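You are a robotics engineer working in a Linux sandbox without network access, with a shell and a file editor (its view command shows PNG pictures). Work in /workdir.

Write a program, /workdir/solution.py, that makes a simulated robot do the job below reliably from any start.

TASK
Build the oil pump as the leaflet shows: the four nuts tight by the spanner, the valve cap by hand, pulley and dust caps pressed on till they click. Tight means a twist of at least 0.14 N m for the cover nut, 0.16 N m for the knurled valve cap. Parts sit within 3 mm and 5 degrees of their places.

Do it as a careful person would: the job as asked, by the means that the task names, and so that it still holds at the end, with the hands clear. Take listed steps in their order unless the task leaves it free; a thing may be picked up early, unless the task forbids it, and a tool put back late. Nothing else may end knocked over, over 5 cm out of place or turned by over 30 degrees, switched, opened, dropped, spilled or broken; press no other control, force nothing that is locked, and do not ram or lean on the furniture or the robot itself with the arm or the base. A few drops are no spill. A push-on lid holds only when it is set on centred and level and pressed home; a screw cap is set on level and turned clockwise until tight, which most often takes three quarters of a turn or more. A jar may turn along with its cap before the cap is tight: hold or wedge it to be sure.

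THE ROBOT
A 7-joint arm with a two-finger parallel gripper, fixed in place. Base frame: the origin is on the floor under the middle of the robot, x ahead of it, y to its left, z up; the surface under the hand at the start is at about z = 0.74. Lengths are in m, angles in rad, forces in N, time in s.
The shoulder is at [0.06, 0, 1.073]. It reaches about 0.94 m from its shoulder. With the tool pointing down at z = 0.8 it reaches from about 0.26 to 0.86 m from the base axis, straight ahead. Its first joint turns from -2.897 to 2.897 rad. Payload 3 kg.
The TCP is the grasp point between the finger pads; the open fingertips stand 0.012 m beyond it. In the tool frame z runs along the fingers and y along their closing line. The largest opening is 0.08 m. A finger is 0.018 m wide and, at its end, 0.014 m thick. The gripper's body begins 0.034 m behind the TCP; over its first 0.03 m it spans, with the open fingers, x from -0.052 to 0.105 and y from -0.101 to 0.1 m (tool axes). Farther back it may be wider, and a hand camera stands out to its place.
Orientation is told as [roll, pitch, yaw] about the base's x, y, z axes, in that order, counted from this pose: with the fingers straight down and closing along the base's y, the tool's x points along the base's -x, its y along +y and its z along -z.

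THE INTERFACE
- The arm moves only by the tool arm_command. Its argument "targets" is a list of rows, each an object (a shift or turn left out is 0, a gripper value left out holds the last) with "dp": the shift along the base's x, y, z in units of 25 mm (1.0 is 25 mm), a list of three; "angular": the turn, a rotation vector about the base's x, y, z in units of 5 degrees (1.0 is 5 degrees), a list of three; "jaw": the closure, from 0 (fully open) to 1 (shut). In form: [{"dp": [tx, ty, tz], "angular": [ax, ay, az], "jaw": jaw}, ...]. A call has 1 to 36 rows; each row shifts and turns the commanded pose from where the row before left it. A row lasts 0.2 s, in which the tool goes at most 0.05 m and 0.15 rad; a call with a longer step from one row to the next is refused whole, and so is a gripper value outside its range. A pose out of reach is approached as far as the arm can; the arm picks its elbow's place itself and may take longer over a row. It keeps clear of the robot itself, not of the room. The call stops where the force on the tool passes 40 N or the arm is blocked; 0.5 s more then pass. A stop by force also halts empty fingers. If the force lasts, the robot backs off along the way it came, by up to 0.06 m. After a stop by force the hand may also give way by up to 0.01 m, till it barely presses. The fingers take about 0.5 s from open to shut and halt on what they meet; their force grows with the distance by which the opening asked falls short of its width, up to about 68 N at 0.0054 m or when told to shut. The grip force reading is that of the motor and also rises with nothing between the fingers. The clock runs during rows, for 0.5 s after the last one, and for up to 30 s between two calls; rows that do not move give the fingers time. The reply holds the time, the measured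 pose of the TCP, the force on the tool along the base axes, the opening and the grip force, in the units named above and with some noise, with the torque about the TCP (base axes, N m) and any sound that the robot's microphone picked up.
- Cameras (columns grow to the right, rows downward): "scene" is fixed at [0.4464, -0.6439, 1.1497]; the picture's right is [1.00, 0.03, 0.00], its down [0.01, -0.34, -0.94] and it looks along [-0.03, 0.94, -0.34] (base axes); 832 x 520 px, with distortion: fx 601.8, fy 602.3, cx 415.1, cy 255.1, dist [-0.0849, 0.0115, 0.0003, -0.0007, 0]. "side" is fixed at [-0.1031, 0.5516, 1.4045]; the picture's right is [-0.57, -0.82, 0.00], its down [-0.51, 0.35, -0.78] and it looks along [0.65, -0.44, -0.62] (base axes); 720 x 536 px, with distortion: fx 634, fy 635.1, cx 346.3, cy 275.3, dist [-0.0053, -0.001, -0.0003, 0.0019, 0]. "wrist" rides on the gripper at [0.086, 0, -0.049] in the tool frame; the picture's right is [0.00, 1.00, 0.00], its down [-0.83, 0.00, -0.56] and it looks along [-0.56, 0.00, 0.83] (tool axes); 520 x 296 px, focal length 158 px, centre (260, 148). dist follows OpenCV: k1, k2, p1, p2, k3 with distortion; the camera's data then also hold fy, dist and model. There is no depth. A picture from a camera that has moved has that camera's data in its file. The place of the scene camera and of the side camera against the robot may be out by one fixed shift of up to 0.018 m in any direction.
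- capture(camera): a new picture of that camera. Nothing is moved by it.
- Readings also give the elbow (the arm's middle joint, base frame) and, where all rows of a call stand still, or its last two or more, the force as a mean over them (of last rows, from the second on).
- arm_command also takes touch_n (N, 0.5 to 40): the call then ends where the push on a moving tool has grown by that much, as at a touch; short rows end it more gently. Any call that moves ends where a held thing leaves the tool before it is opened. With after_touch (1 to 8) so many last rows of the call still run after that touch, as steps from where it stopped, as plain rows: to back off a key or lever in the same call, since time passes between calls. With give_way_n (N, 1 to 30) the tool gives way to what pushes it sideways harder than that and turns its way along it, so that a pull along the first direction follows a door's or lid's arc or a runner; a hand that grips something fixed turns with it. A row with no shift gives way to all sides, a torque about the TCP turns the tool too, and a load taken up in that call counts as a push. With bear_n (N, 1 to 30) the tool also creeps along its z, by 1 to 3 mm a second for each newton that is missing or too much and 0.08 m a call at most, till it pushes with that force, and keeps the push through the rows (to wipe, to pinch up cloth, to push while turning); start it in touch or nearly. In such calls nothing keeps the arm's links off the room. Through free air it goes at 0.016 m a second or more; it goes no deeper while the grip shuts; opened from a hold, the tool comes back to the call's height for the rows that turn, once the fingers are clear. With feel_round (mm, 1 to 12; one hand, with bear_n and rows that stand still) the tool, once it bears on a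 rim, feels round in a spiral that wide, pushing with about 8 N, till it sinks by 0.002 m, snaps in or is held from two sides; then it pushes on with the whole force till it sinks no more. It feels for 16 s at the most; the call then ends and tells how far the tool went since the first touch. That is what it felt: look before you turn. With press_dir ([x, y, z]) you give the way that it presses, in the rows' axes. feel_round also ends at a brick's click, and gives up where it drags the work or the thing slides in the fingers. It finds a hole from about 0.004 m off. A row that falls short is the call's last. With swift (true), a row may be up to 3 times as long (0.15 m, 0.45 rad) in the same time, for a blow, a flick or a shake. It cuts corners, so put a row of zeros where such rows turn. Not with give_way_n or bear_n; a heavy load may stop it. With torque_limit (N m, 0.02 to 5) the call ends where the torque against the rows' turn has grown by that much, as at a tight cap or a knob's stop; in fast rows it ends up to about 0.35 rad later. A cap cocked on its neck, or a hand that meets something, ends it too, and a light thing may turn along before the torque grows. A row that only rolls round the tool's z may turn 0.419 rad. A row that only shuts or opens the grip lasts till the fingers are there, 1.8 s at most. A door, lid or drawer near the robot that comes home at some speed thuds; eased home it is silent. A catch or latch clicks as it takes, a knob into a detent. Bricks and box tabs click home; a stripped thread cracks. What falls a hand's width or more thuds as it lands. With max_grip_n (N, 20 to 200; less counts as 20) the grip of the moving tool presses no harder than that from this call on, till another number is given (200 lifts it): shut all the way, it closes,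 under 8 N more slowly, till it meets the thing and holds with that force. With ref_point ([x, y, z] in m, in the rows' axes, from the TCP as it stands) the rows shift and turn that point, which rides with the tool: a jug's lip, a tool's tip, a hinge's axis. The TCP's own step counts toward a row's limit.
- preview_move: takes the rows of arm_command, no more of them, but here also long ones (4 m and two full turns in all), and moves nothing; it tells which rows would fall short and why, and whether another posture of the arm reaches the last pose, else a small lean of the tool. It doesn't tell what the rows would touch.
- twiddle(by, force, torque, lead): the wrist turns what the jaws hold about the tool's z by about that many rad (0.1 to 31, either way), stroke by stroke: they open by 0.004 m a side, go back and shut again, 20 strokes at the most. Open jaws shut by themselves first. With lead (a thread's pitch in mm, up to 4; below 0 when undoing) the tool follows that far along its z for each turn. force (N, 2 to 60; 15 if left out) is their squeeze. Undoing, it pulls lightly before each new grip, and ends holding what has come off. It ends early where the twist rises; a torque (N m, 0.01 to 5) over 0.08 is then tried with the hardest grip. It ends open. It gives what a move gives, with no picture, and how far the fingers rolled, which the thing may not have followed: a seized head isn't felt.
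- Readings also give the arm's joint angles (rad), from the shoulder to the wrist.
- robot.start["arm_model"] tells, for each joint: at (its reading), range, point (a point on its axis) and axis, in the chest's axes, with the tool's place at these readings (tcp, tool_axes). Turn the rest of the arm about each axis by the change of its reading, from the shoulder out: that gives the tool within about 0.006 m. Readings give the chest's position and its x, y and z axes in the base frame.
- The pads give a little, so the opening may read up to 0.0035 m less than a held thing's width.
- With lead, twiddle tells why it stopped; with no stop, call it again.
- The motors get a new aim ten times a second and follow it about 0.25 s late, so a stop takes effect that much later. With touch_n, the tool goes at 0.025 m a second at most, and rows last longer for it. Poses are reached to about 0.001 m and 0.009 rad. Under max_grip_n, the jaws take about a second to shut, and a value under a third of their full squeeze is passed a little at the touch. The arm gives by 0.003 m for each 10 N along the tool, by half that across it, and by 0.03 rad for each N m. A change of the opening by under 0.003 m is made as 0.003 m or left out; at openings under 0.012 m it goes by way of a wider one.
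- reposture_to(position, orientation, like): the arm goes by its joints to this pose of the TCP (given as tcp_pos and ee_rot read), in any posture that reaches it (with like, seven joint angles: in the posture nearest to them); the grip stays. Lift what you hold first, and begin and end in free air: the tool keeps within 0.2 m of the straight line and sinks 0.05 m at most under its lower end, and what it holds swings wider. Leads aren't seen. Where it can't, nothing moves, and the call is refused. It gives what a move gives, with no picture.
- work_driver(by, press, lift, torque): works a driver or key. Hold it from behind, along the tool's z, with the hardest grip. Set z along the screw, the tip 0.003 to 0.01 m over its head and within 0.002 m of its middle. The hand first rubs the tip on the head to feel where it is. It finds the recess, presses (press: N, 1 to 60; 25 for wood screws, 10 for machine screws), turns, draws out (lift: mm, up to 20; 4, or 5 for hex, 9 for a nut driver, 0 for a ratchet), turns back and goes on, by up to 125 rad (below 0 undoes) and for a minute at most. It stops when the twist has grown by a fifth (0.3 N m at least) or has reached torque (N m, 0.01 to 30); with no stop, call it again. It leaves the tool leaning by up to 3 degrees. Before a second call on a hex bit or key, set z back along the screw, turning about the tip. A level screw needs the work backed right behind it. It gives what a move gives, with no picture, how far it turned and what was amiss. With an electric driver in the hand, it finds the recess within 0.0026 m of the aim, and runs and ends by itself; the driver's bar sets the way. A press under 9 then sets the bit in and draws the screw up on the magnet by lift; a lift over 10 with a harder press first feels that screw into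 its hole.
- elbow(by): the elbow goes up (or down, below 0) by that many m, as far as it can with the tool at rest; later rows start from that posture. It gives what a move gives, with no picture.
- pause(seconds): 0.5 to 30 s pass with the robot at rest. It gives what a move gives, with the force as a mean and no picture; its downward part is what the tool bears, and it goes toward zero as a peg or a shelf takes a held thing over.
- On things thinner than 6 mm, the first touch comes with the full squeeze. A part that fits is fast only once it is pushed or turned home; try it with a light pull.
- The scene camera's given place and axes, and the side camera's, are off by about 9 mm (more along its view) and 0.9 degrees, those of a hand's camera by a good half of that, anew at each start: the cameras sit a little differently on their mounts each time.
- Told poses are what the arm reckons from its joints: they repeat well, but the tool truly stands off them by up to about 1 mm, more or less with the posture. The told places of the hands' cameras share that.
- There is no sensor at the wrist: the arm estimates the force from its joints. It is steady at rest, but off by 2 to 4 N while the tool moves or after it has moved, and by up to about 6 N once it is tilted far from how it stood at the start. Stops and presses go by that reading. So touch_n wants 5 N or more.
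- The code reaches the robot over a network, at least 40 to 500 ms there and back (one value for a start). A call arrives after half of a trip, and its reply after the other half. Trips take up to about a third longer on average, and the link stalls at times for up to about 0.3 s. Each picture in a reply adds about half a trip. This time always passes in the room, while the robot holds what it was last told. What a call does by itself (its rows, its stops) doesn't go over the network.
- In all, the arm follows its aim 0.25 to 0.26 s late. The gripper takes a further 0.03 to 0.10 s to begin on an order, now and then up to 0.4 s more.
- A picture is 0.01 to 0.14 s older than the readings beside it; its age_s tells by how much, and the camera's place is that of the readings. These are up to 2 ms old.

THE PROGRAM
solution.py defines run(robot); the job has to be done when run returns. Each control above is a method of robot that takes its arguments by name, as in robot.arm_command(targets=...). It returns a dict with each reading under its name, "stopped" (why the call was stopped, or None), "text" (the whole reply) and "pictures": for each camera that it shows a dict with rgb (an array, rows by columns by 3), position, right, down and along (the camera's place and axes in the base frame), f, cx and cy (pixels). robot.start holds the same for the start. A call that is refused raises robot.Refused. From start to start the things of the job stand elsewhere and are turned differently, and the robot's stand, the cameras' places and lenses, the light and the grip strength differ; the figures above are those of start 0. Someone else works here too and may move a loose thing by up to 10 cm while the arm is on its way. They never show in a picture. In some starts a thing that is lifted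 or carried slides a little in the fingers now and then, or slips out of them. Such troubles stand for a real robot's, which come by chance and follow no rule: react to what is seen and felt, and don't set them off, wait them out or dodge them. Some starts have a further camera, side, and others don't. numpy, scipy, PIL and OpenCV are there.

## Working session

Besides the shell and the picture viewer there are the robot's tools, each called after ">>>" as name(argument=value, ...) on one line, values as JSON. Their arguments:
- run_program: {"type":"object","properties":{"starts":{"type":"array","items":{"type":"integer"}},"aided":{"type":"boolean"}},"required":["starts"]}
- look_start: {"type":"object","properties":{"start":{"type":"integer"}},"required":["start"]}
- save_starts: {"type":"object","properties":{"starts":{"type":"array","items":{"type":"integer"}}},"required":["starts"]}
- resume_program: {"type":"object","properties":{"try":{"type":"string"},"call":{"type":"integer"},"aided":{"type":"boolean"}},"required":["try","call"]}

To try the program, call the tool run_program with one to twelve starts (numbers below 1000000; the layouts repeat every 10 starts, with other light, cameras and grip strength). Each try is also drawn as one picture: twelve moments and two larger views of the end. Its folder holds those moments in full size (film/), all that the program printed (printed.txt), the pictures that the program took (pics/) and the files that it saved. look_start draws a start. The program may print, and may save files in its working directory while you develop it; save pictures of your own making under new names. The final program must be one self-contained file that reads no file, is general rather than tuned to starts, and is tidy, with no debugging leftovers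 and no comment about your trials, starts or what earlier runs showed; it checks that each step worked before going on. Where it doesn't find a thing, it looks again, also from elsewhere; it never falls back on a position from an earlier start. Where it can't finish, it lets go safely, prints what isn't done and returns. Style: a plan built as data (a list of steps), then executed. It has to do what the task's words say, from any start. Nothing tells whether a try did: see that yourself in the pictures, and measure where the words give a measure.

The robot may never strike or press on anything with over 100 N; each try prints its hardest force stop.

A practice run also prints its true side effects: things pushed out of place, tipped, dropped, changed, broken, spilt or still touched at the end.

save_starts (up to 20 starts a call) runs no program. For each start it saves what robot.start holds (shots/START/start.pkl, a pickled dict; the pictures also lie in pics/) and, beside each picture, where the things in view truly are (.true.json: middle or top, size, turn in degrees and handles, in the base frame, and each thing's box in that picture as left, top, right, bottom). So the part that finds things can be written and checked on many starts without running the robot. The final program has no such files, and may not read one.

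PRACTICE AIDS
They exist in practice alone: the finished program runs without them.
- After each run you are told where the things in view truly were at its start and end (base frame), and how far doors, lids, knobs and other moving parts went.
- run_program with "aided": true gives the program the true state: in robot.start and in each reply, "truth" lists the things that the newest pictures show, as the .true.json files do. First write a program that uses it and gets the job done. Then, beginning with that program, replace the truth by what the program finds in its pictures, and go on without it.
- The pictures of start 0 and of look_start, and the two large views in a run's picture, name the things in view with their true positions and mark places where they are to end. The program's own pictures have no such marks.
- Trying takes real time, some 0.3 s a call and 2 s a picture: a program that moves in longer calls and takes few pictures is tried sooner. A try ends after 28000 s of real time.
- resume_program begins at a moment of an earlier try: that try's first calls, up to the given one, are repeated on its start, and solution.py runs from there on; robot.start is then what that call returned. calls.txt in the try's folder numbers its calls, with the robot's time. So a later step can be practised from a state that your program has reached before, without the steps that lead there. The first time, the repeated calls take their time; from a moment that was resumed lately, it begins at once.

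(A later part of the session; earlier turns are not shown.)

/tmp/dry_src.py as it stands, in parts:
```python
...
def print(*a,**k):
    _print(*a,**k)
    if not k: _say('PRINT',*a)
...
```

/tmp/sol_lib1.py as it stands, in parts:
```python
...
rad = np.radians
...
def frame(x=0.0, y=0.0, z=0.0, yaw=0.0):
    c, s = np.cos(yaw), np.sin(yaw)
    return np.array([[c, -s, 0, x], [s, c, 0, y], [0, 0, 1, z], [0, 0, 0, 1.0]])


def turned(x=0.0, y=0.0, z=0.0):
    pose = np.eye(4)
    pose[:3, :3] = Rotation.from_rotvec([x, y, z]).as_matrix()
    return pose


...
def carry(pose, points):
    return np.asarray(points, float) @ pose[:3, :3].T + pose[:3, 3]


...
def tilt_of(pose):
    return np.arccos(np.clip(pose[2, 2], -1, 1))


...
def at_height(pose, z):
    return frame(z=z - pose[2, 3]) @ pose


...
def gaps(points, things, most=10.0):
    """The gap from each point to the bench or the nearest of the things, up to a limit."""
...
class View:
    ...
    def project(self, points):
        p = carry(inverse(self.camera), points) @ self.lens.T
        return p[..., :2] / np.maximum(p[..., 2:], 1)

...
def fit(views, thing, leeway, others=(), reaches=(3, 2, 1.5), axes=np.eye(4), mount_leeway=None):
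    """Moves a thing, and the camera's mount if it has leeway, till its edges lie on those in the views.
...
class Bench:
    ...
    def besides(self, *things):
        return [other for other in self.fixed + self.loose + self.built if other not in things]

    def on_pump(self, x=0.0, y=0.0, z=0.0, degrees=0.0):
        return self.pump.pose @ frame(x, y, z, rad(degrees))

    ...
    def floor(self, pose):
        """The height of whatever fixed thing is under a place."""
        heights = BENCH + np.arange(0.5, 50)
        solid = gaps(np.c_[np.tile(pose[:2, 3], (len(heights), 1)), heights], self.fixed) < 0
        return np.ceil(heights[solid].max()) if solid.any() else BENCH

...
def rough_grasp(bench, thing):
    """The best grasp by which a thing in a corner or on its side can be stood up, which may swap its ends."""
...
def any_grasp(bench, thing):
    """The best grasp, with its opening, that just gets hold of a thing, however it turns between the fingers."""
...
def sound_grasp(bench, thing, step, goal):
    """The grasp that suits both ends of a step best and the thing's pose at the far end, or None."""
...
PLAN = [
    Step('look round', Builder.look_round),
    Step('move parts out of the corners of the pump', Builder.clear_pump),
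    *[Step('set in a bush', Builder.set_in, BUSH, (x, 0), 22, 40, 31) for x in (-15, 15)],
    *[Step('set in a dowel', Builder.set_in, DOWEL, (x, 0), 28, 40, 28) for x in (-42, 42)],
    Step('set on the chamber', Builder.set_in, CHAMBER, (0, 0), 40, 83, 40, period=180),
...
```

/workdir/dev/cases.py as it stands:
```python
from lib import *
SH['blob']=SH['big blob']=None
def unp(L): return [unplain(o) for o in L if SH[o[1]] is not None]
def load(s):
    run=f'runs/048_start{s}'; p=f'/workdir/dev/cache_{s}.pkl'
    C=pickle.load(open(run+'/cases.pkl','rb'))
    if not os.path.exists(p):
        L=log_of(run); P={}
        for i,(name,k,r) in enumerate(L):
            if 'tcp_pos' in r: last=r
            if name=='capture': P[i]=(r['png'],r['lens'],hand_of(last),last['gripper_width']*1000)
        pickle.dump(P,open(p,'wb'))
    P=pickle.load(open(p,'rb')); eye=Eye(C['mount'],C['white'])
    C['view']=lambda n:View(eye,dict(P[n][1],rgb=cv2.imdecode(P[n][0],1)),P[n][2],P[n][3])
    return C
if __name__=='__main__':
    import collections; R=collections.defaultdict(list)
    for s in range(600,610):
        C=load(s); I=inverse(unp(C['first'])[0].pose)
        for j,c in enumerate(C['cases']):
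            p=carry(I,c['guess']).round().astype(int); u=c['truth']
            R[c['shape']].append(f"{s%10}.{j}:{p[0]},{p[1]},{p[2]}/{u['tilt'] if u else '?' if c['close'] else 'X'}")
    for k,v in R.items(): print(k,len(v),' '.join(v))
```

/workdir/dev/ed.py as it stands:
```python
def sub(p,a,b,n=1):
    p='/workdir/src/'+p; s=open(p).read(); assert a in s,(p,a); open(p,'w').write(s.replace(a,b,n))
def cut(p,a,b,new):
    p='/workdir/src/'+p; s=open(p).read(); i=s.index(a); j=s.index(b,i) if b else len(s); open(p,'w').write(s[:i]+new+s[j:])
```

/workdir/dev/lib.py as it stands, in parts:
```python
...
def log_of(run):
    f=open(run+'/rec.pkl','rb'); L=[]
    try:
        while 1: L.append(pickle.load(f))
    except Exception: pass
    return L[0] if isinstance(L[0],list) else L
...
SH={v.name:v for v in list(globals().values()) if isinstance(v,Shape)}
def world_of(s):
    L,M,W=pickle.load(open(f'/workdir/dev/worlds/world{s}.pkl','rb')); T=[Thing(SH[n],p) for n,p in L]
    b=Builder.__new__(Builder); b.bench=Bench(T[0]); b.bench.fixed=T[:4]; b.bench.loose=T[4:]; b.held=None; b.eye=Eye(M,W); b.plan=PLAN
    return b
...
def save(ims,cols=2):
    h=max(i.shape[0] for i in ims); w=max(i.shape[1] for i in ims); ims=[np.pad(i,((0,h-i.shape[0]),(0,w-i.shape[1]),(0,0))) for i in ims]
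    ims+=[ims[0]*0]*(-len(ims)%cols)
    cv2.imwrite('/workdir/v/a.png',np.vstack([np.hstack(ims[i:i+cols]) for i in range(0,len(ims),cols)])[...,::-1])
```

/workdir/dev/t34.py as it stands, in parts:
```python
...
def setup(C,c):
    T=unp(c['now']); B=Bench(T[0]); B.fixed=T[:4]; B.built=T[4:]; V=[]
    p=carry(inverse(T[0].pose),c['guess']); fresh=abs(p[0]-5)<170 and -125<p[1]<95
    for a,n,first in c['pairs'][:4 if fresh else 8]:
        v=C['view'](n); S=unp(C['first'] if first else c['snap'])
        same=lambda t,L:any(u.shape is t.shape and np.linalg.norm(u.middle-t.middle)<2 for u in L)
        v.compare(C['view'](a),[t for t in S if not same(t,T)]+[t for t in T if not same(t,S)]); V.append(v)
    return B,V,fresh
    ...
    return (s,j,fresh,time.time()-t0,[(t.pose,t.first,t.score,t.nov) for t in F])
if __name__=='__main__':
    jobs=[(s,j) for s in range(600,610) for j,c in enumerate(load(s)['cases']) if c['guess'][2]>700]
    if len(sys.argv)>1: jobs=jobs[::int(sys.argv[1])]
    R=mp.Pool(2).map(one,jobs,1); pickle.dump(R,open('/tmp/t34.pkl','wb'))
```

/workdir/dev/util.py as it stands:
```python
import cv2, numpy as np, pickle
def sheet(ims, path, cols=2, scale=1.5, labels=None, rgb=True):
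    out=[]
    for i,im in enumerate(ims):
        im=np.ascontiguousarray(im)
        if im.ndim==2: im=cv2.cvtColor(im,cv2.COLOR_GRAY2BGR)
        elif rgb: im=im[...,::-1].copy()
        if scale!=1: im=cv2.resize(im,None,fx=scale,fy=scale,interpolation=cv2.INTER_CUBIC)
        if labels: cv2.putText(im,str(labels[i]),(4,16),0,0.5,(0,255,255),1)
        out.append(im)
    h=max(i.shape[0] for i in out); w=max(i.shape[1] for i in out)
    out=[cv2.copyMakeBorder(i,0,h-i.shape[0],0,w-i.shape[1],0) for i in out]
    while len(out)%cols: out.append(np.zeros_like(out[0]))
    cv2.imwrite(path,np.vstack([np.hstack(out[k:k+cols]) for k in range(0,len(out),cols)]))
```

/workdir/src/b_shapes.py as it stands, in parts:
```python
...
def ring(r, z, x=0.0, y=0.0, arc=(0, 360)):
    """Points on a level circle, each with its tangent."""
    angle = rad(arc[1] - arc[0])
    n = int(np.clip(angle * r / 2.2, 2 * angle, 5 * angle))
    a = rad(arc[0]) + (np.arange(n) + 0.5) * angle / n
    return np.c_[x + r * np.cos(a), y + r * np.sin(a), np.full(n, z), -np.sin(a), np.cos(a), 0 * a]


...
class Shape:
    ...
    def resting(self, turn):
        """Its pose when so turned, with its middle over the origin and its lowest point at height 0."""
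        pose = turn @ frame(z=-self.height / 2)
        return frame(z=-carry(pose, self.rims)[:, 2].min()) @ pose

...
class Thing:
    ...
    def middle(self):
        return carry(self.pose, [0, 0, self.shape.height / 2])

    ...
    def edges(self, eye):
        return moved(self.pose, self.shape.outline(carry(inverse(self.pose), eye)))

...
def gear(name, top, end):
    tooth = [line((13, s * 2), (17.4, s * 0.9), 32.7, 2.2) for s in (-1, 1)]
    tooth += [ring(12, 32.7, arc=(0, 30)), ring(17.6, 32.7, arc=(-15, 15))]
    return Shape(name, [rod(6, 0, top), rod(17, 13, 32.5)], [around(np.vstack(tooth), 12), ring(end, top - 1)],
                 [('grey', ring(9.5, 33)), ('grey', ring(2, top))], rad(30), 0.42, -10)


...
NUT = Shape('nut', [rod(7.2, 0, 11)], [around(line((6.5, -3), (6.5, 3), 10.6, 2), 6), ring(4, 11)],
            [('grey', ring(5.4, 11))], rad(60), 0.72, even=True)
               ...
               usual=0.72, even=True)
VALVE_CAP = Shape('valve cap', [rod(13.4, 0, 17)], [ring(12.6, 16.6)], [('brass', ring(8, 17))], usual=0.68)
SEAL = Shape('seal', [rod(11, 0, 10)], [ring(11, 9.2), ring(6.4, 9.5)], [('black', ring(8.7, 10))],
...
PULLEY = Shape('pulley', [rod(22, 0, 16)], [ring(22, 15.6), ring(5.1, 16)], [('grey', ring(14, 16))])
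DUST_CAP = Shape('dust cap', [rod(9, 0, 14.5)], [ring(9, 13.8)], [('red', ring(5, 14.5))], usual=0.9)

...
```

View /workdir/v/a.png

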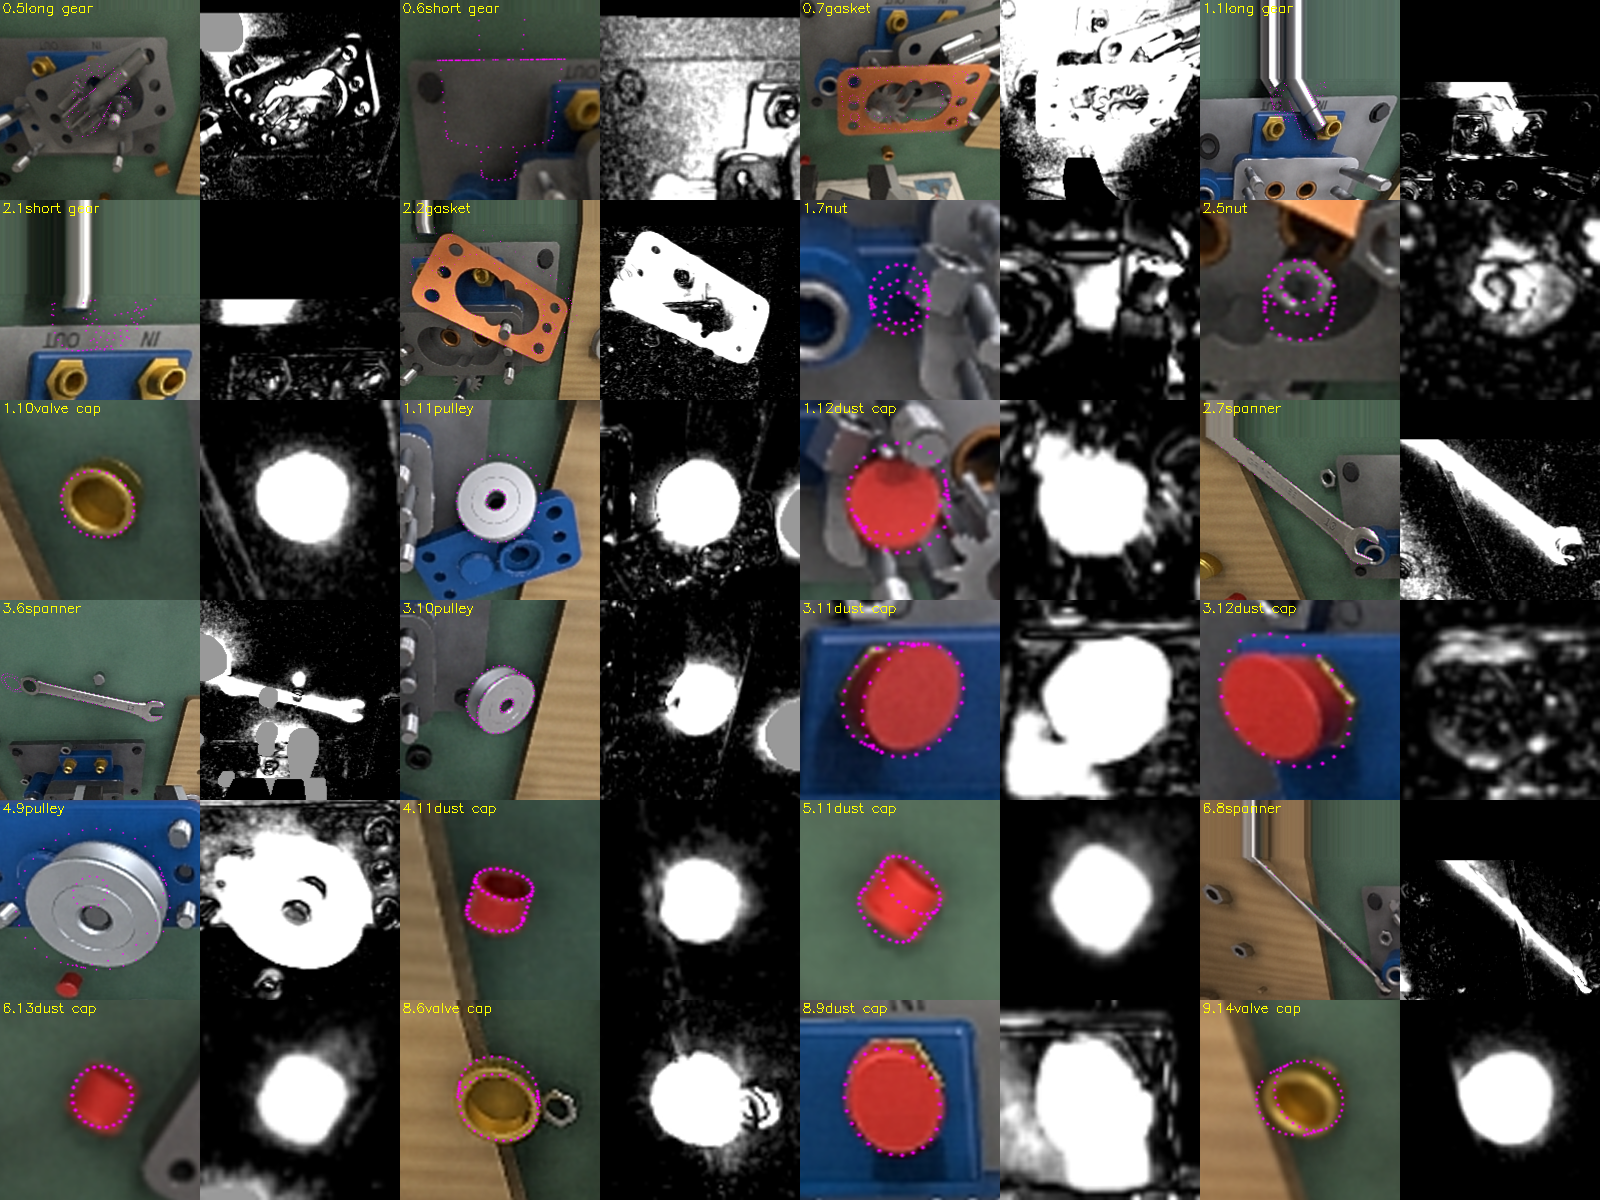

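```bash
cd /workdir; cat > dev/t37.py <<'E'
from cases import *
ims=[]
for s in range(600,610):
    C=load(s)
    for j,c in enumerate(C['cases']):
        if c['shape'] in sys.argv[1].split(',') and c['close']:
            row=[]
            for n in c['close'][:2]:
                v=C['view'](n); q=v.project(c['guess']); r=int(sys.argv[2]); row.append(cv2.resize(cv2.getRectSubPix(v.picture,(r,r),tuple(float(u) for u in q)),(150,150),interpolation=cv2.INTER_CUBIC))
            im=np.hstack(row); cv2.putText(im,f'{s%10}.{j}',(2,12),0,.45,(255,255,0)); ims.append(im)
save(ims,5)
E
python3 dev/t37.py 'valve cap,dust cap' 64
```

```text
(no output)
```

View /workdir/v/a.png

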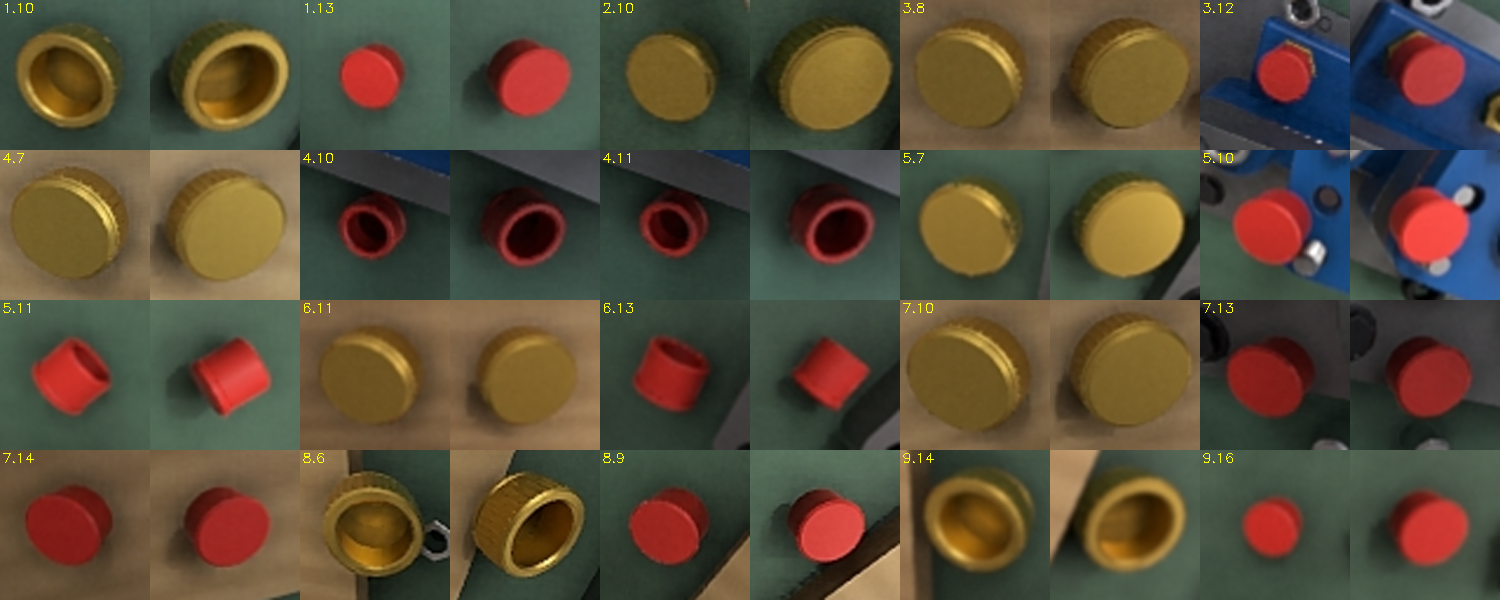

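```bash
cd /workdir; python3 - <<'E'
import sys; sys.path.insert(0,'dev')
from ed import *
sub('b_shapes.py',"[ring(12.6, 16.6)], [('brass', ring(8, 17))], usual=0.68)","[ring(12.6, 16.6), ring(9.5, 0)], [('brass', ring(8, 17))], usual=0.68)")
sub('b_shapes.py',"[ring(9, 13.8)], [('red'","[ring(9, 13.8), ring(6.2, 0)], [('red'")
sub('b_shapes.py',"rad(30), 0.42, -10)","rad(30), 0.42, -10, even=top < 50)")
E
cat > dev/t38.py <<'E'
from t34 import *
R={(s,j):F for s,j,_,_,F in pickle.load(open('/tmp/t34.pkl','rb'))}
def tally(views,thing,others):
    A=N=0
    for view in views:
        points,pixels,along=view.edges(thing,others); u,v=pixels.round().astype(int).T
        A+=(view.field[v,u]*(along[:,0]-1j*along[:,1])**2).real.sum(); N+=len(points)
    return A,N
def one(a):
    s,j=a; C=load(s); c=C['cases'][j]; B,V,_=setup(C,c); sh=SH[c['shape']]; t0=time.time()
    t=Thing(sh,max(R[s,j],key=lambda f:f[2]*f[3]**2)[0]); m=t.middle
    if np.linalg.norm(m-c['guess'])>7: m=c['guess']+[1,1,2]
    W=[C['view'](n) for n in c['close'][:3]]; F=[]; O=B.besides(); floor=B.floor(frame(*m))
    for tilt in rad(np.arange(0,91 if sh.even else 181,30)):
        for way in np.linspace(0,2*np.pi,1+round(12*np.sin(tilt)*max(1,sh.height/30)),endpoint=False):
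            for spin in ([0,sh.period/2] if sh is NUT else [0]):
                turn=frame(yaw=way)@turned(y=tilt)@frame(yaw=spin)
                g=fit(W,Thing(sh,frame(*m)@turn@frame(z=-sh.height/2)),(2,2,2,.2,.2,.2),O,(5,4,3,2,1.5)); F.append((g.pose,'free',g.score,*tally(W,g,O)))
                if abs(np.sin(2*tilt))<.01:
                    g=Thing(sh,frame(*m[:2],floor)@sh.resting(turn))
                    if abs(g.middle[2]-m[2])<7:
                        g=fit(W,g,(2,2,0,0,0,.2),O,(5,4,3,2,1.5)); F.append((g.pose,'rest',g.score,*tally(W,g,O)))
    return s,j,time.time()-t0,F
if __name__=='__main__':
    jobs=[(s,j) for s in range(600,610) for j,c in enumerate(load(s)['cases']) if c['guess'][2]>700 and c['close'] and not SH[c['shape']].flat and R[s,j]]
    pickle.dump(mp.Pool(2).map(one,jobs,1),open('/tmp/t38.pkl','wb'))
E
cat > dev/t39.py <<'E'
from cases import *
LAB={(1,10):180,(1,13):0,(2,10):0,(3,8):0,(3,12):0,(4,7):0,(4,10):180,(4,11):180,(5,7):0,(5,10):0,(5,11):90,(6,11):0,(6,13):90,(7,10):0,(7,13):0,(7,14):0,(8,6):160,(8,9):0,(9,14):180,(9,16):0}
R=pickle.load(open('/tmp/t38.pkl','rb')); CS={s:load(s)['cases'] for s in range(600,610)}
def run(key,verbose=False):
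    bad=[]
    for s,j,tm,F in R:
        c=CS[s][j]; sh=SH[c['shape']]; u=c['truth']; true=u['tilt'] if u else LAB.get((s%10,j))
        if true is None: continue
        f=max(F,key=key); t=Thing(sh,f[0]); e=t.middle-c['guess']; a=np.degrees(tilt_of(t.pose)); d=abs(a-true)
        if sh.even: d=min(d,abs(180-a-true))
        if d>10 or (u and np.linalg.norm(e)>3.5): bad.append(f'{s%10}.{j} {sh.name[:5]} {np.hypot(*e[:2]):.0f},{e[2]:.0f} t{a:.0f}/{true} {f[1]} {f[2]:.2f}')
    if verbose: print('\n'.join(bad))
    return len(bad)
for p in (0,.3,.5,1):
    print(p,[run(lambda f:f[2]*f[4]**p*(b if f[1]=='rest' else 1)) for b in (1,1.1,1.2,1.35)],len(R),max(r[2] for r in R))
run(lambda f:f[2]*f[4]**.5*(1.2 if f[1]=='rest' else 1),True)
E
time python3 dev/t38.py; python3 dev/t39.py
```

```text
0 [16, 10, 6, 4] 102 10.534691095352173
0.3 [7, 2, 2, 1] 102 10.534691095352173
0.5 [6, 2, 2, 1] 102 10.534691095352173
1 [8, 6, 4, 2] 102 10.534691095352173
0.11 sprin 1,11 t70/0 free 0.24
5.5 pisto 1,0 t27/90 free 0.65
real	2m0.586s
user	3m56.188s
sys	0m2.176s
```

```bash
cd /workdir; cat > dev/t40.py <<'E'
from lib import *
import multiprocessing as mp
def bench(w,k):
    b=world_of(w); B=b.bench; B.loose=[]
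    B.built=[Thing(s.shape,B.on_pump(*s.place,s.seat)) for s in PLAN[:k] if s.seat]; return B
W,K=int(sys.argv[1]),int(sys.argv[2]); B=bench(W,K); sh=PLAN[K].shape
def one(p):
    t=Thing(sh,B.on_pump(*p,0,10)); t.pose=at_height(t.pose,B.floor(t.pose))
    if gaps(carry(t.pose,sh.rims)[len(sh.rims)//2:],B.besides()).min()<0: return '#'
    if sound_grasp(B,t,PLAN[K],B.on_pump(*PLAN[K].place,PLAN[K].release)): return '.'
    if rough_grasp(B,t) is not None: return 'r'
    try: any_grasp(B,t); return 'a'
    except Trouble: return 'X'
if __name__=='__main__':
    xs=range(-77,112,10); ys=range(57,-80,-10)
    R=mp.Pool(2).map(one,[(x,y) for y in ys for x in xs],1)
    for i,y in enumerate(ys): print(f'{y:4}',' '.join(R[i*len(xs):(i+1)*len(xs)]))
E
time python3 dev/t40.py 10 12
```

```text
  57 r r r r r r r r r r r r r r r r r r r
  47 . . r r . . r r r . . r r . . . . . .
  37 . r r X r r r r r X r r r r r r r . .
  27 r r # # # # # # # # # # # # a r r r r
  17 r r # # # # # # # # # # # # # # # # .
   7 r r # # # # # # # # # # # # # r . . r
  -3 r r # # # # # # # # # # # # # . # . r
 -13 . r # # # # # # # # # # # # # # . # r
 -23 . r # # # # # # # # # # # # X X r r .
 -33 . . r # # # # # # # # # # # r r . . .
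 -43 r . r X X r r X X # r # # r r . . . .
 -53 . . r r r . . X X r . # # r . . . . .
 -63 . . . . # # # # # # # # # . . . . r .
 -73 # X X X X X X X X X X X X X X X X X #
real	2m33.825s
user	4m49.747s
sys	0m12.878s
```

```bash
cd /workdir; grep -h "end real" runs/047_start*/dbg.txt runs/048_start60[0-3]/dbg.txt; free -m; grep -n -m6 -B6 "out of reach" runs/048_start600/dbg.txt | cut -c1-220 | head -30; cat dev/dry.py
```

```text
[103 t157] end real 243 MB 308
[1220 t1956] end real 1959 MB 307
[1252 t2295] end real 2125 MB 308
[1209 t1764] end real 1802 MB 309
[416 t611] end real 459 MB 308
[1243 t2106] end real 1959 MB 308
[1445 t2099] end real 1619 MB 317
[1431 t2258] end real 1689 MB 308
[965 t1276] end real 1161 MB 399
[874 t1477] end real 1244 MB 388
[996 t1110] end real 1007 MB 309
[933 t1172] end real 1202 MB 334
               total        used        free      shared  buff/cache   available
Mem:            3984         369        3231          13         630        3615
Swap:              0           0           0
163-[937 t1238] == 23 screw on the valve cap
164-[947 t1250] visit valve cap 1 (357.5,88.1,14.0|0.0) 1.08 
165-[947 t1250] grasp None
166-[954 t1260] took (357.8,88.6,14.0|0.0) 0.96  hand (357.9,88.8,45.1|105.1) hold (-0.0,0.0,-15.1|-105.0) w25.4
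167-[956 t1265] hold seen [2.5, -0.1, -1.3] [0.1, -4.2, 0.0] 1.19  w25.4 
168-[959 t1270] put down (162.5,-151.7,0.0|14.6) hand (162.3,-150.9,37.6|119.7)
169:[960 t1271]    stop:   ['out of reach, approached as far as the arm can'] z54.2 [1.4, 0.0, -0.6] w32.5
170-[960 t1271] dbg visit TypeError("object of type 'NoneType' has no len()")
171:[960 t1271] skipped the arm was stopped on its way: out of reach, approached as far as the arm can
172-[960 t1271] == 24 set in the shaft seal
173:[961 t1272]    stop:   ['out of reach, approached as far as the arm can'] z54.0 [1.5, 0.2, -0.7] w32.5
174:[961 t1272] skipped the arm was stopped on its way: out of reach, approached as far as the arm can
175-[961 t1272] == 25 press on the pulley
176:[962 t1273]    stop:   ['out of reach, approached as far as the arm can'] z54.0 [1.5, 0.1, -0.7] w32.5
177:[962 t1273] skipped the arm was stopped on its way: out of reach, approached as far as the arm can
"""dry run against a kinematic stand-in: catches coding errors only.  usage: dry.py WORLD [drop seed]"""
import sys,glob,os,pickle,time,tempfile
W=int(sys.argv[1]); SEED=int(sys.argv[2]) if len(sys.argv)>2 and sys.argv[2]!='-' else None
d=tempfile.mkdtemp(); os.makedirs(d+'/x_start1'); os.chdir(d+'/x_start1')
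src=''.join(open(f).read() for f in sorted(glob.glob('/workdir/src/*.py'))+['/workdir/dev/rec.py']+sys.argv[3:]); open('/tmp/dry_src.py','w').write(src)
exec(compile(src,'/tmp/dry_src.py','exec'))
rng=np.random.default_rng(SEED); B=[None]; dropped=set(); fallen=[]
def judge(views,thing,others=()): return 1.0
def fit(views,thing,*a,**k): thing.score=1.0; return thing
def best_fit(views,guesses,*a,**k):
    t=guesses[len(guesses)//2-6 if len(guesses)>100 else 0]; t.score=1.0 if len(guesses)<100 else 0.1; return t
View.develop=lambda s:setattr(s,'clear',np.ones((296,520),np.uint8))
def look_round(s,step):
    L,M,Wh=pickle.load(open(f'/workdir/dev/worlds/world{W}.pkl','rb')); T=[Thing(_SH[n],p) for n,p in L]
    s.bench=Bench(T[0]); s.bench.fixed=T[:4]; s.bench.loose=T[4:]; B[0]=s
    for q in s.missing(): s.bench.loose.append(Thing(q,s.bench.on_pump(121,9)@q.resting(turned(y=rad(45))),1,True))
PLAN[0]=Step('look',look_round)
def take_stock(s,views,c,hx,hy,wanted):
    while fallen:
        t=fallen.pop(); sh=t.shape; p=t.pose
        for _ in range(200):
            t.pose=frame(*p[:2,3]+rng.normal(0,15+_,2),0); t.pose[2,3]=s.floor(t.pose)
            t.pose=t.pose@sh.resting(frame(yaw=rng.uniform(0,6.28))@turned(y=0 if sh.flat or sh.radius>sh.height*.9 and sh is not SHORT_GEAR else np.pi/2))
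            if gaps(carry(t.pose,sh.rims)+[0,0,.3],s.besides()).min()>0: break
        s.stand(t); s.loose.append(t)
Bench.take_stock=take_stock
_seated=Builder.seated
Builder.seated=lambda s,st,t:(setattr(t,'score',0) if t in fallen else _seated(s,st,t))
class Fake:
    class Refused(Exception): pass
    def __init__(s): s.T=frame(440,-200,1100); s.w=80; s.t=0; s.start=s.reply(); s.turns=0
    def reply(s,**k):
        return {**dict(t=s.t,tcp_pos=(s.T[:3,3]/1000).tolist(),ee_rot=Rotation.from_matrix(s.T[:3,:3]).as_euler('xyz').tolist(),gripper_width=s.w/1000,contact_force=[0,0,0],torque=[0,0,1.],stopped=None),'joint angles':[0]*7,**k}
    def capture(s,camera): return dict(pictures=dict(wrist=dict(rgb=np.zeros((2,2,3),np.uint8),f=158,cx=260,cy=148)))
    def arm_command(s,targets,**k):
        b=B[0]; assert 1<=len(targets)<=36; s.t+=.2*len(targets)+.8
        if k.get('touch_n') and targets[0]['dp'][2]>0.01: return s.reply(stopped='touch')
        for i,r in enumerate(targets):
            assert np.linalg.norm(r['dp'])<=2.001 and np.linalg.norm(r['angular'])*rad(5)<=(.419 if np.linalg.norm(r['dp'])<.1 else .1501),r
            p=s.T[:3,3]+np.array(r['dp'])*25; s.T=turned(*np.array(r['angular'])*rad(5))@s.T; s.T[:3,3]=p
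            if 'jaw' in r:
                s.w=80*(1-r['jaw'])
                if s.w==0: s.w=GRIPS[min(b.bench.loose+b.bench.built,key=lambda t:max(t.gap(carry(s.T,[[0,0,-11]]))[0],0)-t.top/1e3).shape].width-.5
            if SEED is not None and b and b.held and len(targets)>9 and not k and i==len(targets)//2 and _k[0] not in dropped:
                dropped.add(_k[0]); s.w=0; fallen.append(b.held); return s.reply(stopped='the held thing left the tool')
        if 'torque_limit' in k and min(t.pose[2,3] for t in b.bench.built if t.shape is VALVE_CAP)<BENCH+46.2: return s.reply(stopped='torque')
        return s.reply(**(dict(heard='snap') if 'bear_n' in k else {}))
f=Fake(); t0=time.time(); run(f); _print('world',W,'time',round(f.t),'calls',_rec.n,'cpu',round(time.time()-t0)); os.system('cp dbg.txt /tmp/dry_dbg.txt; grep dbg dbg.txt | head -5; rm -r '+d)
```

```bash
cd /workdir; cat > /tmp/q.py <<'E'
import sys; sys.path.insert(0,'/workdir/dev')
from cases import *
R=pickle.load(open('/tmp/t38.pkl','rb')); import collections; D=collections.defaultdict(list)
for s,j,tm,F in R:
    c=load(s)['cases'][j]; f=max(F,key=lambda f:f[2]*f[4]**.5*(1.35 if f[1]=='rest' else 1))
    D[c['shape'],'up' if tilt_of(f[0])<.2 else 'other'].append(round(f[2],2))
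for k in sorted(D): print(k,sorted(map(float,D[k])))
L=log_of('runs/048_start600')
for i,(n,k,r) in enumerate(L):
    if any(q.startswith('out of') for q in r):
        for m in range(i-6,i+2): print(m,L[m][0],np.round(L[m][2].get('joint angles',[]),2),np.round(np.array(L[m][2].get('tcp_pos',[0]))*1000),np.degrees(L[m][2].get('ee_rot',[0])).round())
        print(r['text'][-600:]); break
E
python3 /tmp/q.py
```

```text
('bush', 'other') [0.61, 0.61]
('bush', 'up') [1.07, 1.07]
('dowel', 'other') [0.54, 0.56, 0.58]
('dowel', 'up') [0.78, 0.86, 0.95]
('dust cap', 'other') [0.73, 0.74, 0.98, 1.03]
('dust cap', 'up') [1.03, 1.04, 1.04, 1.04, 1.05, 1.05, 1.06]
('long gear', 'other') [0.53, 0.57, 0.68]
('long gear', 'up') [0.94, 0.98]
('nut', 'other') [0.54, 0.63, 0.65, 0.67]
('nut', 'up') [0.95, 1.0, 1.02, 1.04, 1.04, 1.07, 1.07, 1.08, 1.08, 1.09, 1.09, 1.1, 1.11, 1.11, 1.11, 1.11, 1.12, 1.12, 1.13, 1.13, 1.13, 1.13, 1.14, 1.15, 1.15, 1.16, 1.17, 1.21]
('piston', 'other') [0.51, 0.56, 0.71]
('piston', 'up') [0.73, 0.84, 0.9, 0.91]
('pulley', 'other') [1.04, 1.08]
('pulley', 'up') [1.01, 1.04, 1.07, 1.09]
('seal', 'other') [0.62]
('seal', 'up') [0.85, 0.93, 0.97, 0.98, 1.04, 1.12]
('short gear', 'other') [0.72, 0.83]
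('short gear', 'up') [0.43, 0.69, 0.75, 0.97]
('spring', 'other') [0.24, 0.56, 0.57]
('spring', 'up') [1.03, 1.03, 1.04, 1.07, 1.13, 1.16]
('valve cap', 'other') [0.73, 0.85, 0.87]
('valve cap', 'up') [0.88, 0.98, 1.02, 1.04, 1.22, 1.22]
954 arm_command [-0.65  0.54  0.23  2.17 -0.28  0.46 -0.46] [ 574. -214.  785.] [-0.  0. 15.]
955 arm_command [ 0.    0.23 -0.27  2.99 -0.73 -0.09 -0.05] [334. -18. 768.] [ 0.  0. 30.]
956 capture [] [0] [0.]
957 arm_command [ 0.09  0.3  -0.34  2.98 -0.71 -0.16 -0.05] [333. -18. 755.] [ 0.  0. 30.]
958 arm_command [ 0.14  0.31 -0.38  2.98 -0.69 -0.17 -0.05] [333. -18. 755.] [-0. -0. 30.]
959 arm_command [-0.08  0.17 -0.19  3.01 -0.73 -0.04 -0.06] [334. -18. 778.] [-0.  0. 30.]
960 arm_command [-0.63  0.08  0.35  3.04 -0.71  0.04 -0.09] [334. -18. 794.] [-0.  0. 30.]
961 arm_command [-0.63  0.08  0.35  3.04 -0.71  0.04 -0.09] [334. -18. 794.] [ 0.  0. 30.]
t: 1270.7
tcp_pos: [0.3337, -0.0179, 0.7942]
ee_rot: [-0.002, 0.0, 0.516]
contact_force: [1.4, 0.0, -0.6]
torque: [-0.07, 0.25, -0.07]
gripper_width: 0.0325
finger_force: 0.0
joint angles: [-0.634, 0.077, 0.353, 3.035, -0.707, 0.044, -0.093]
elbow: [0.1591, -0.0369, 1.382]
out of reach, approached as far as the arm can: row 1 (row 1: joint 4 at its end (1 is at the shoulder); short by 0.008 m and 0.0 rad)
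joints allow a turn about the tool's z of: [2.094, -0.524]
chest position: [-0.0001, -0.0002, 1.073]
chest axes: [[1.0, 0.0, 0.0], [0.0, 1.0, 0.0], [0.0, 0.0, 1.0]]
```

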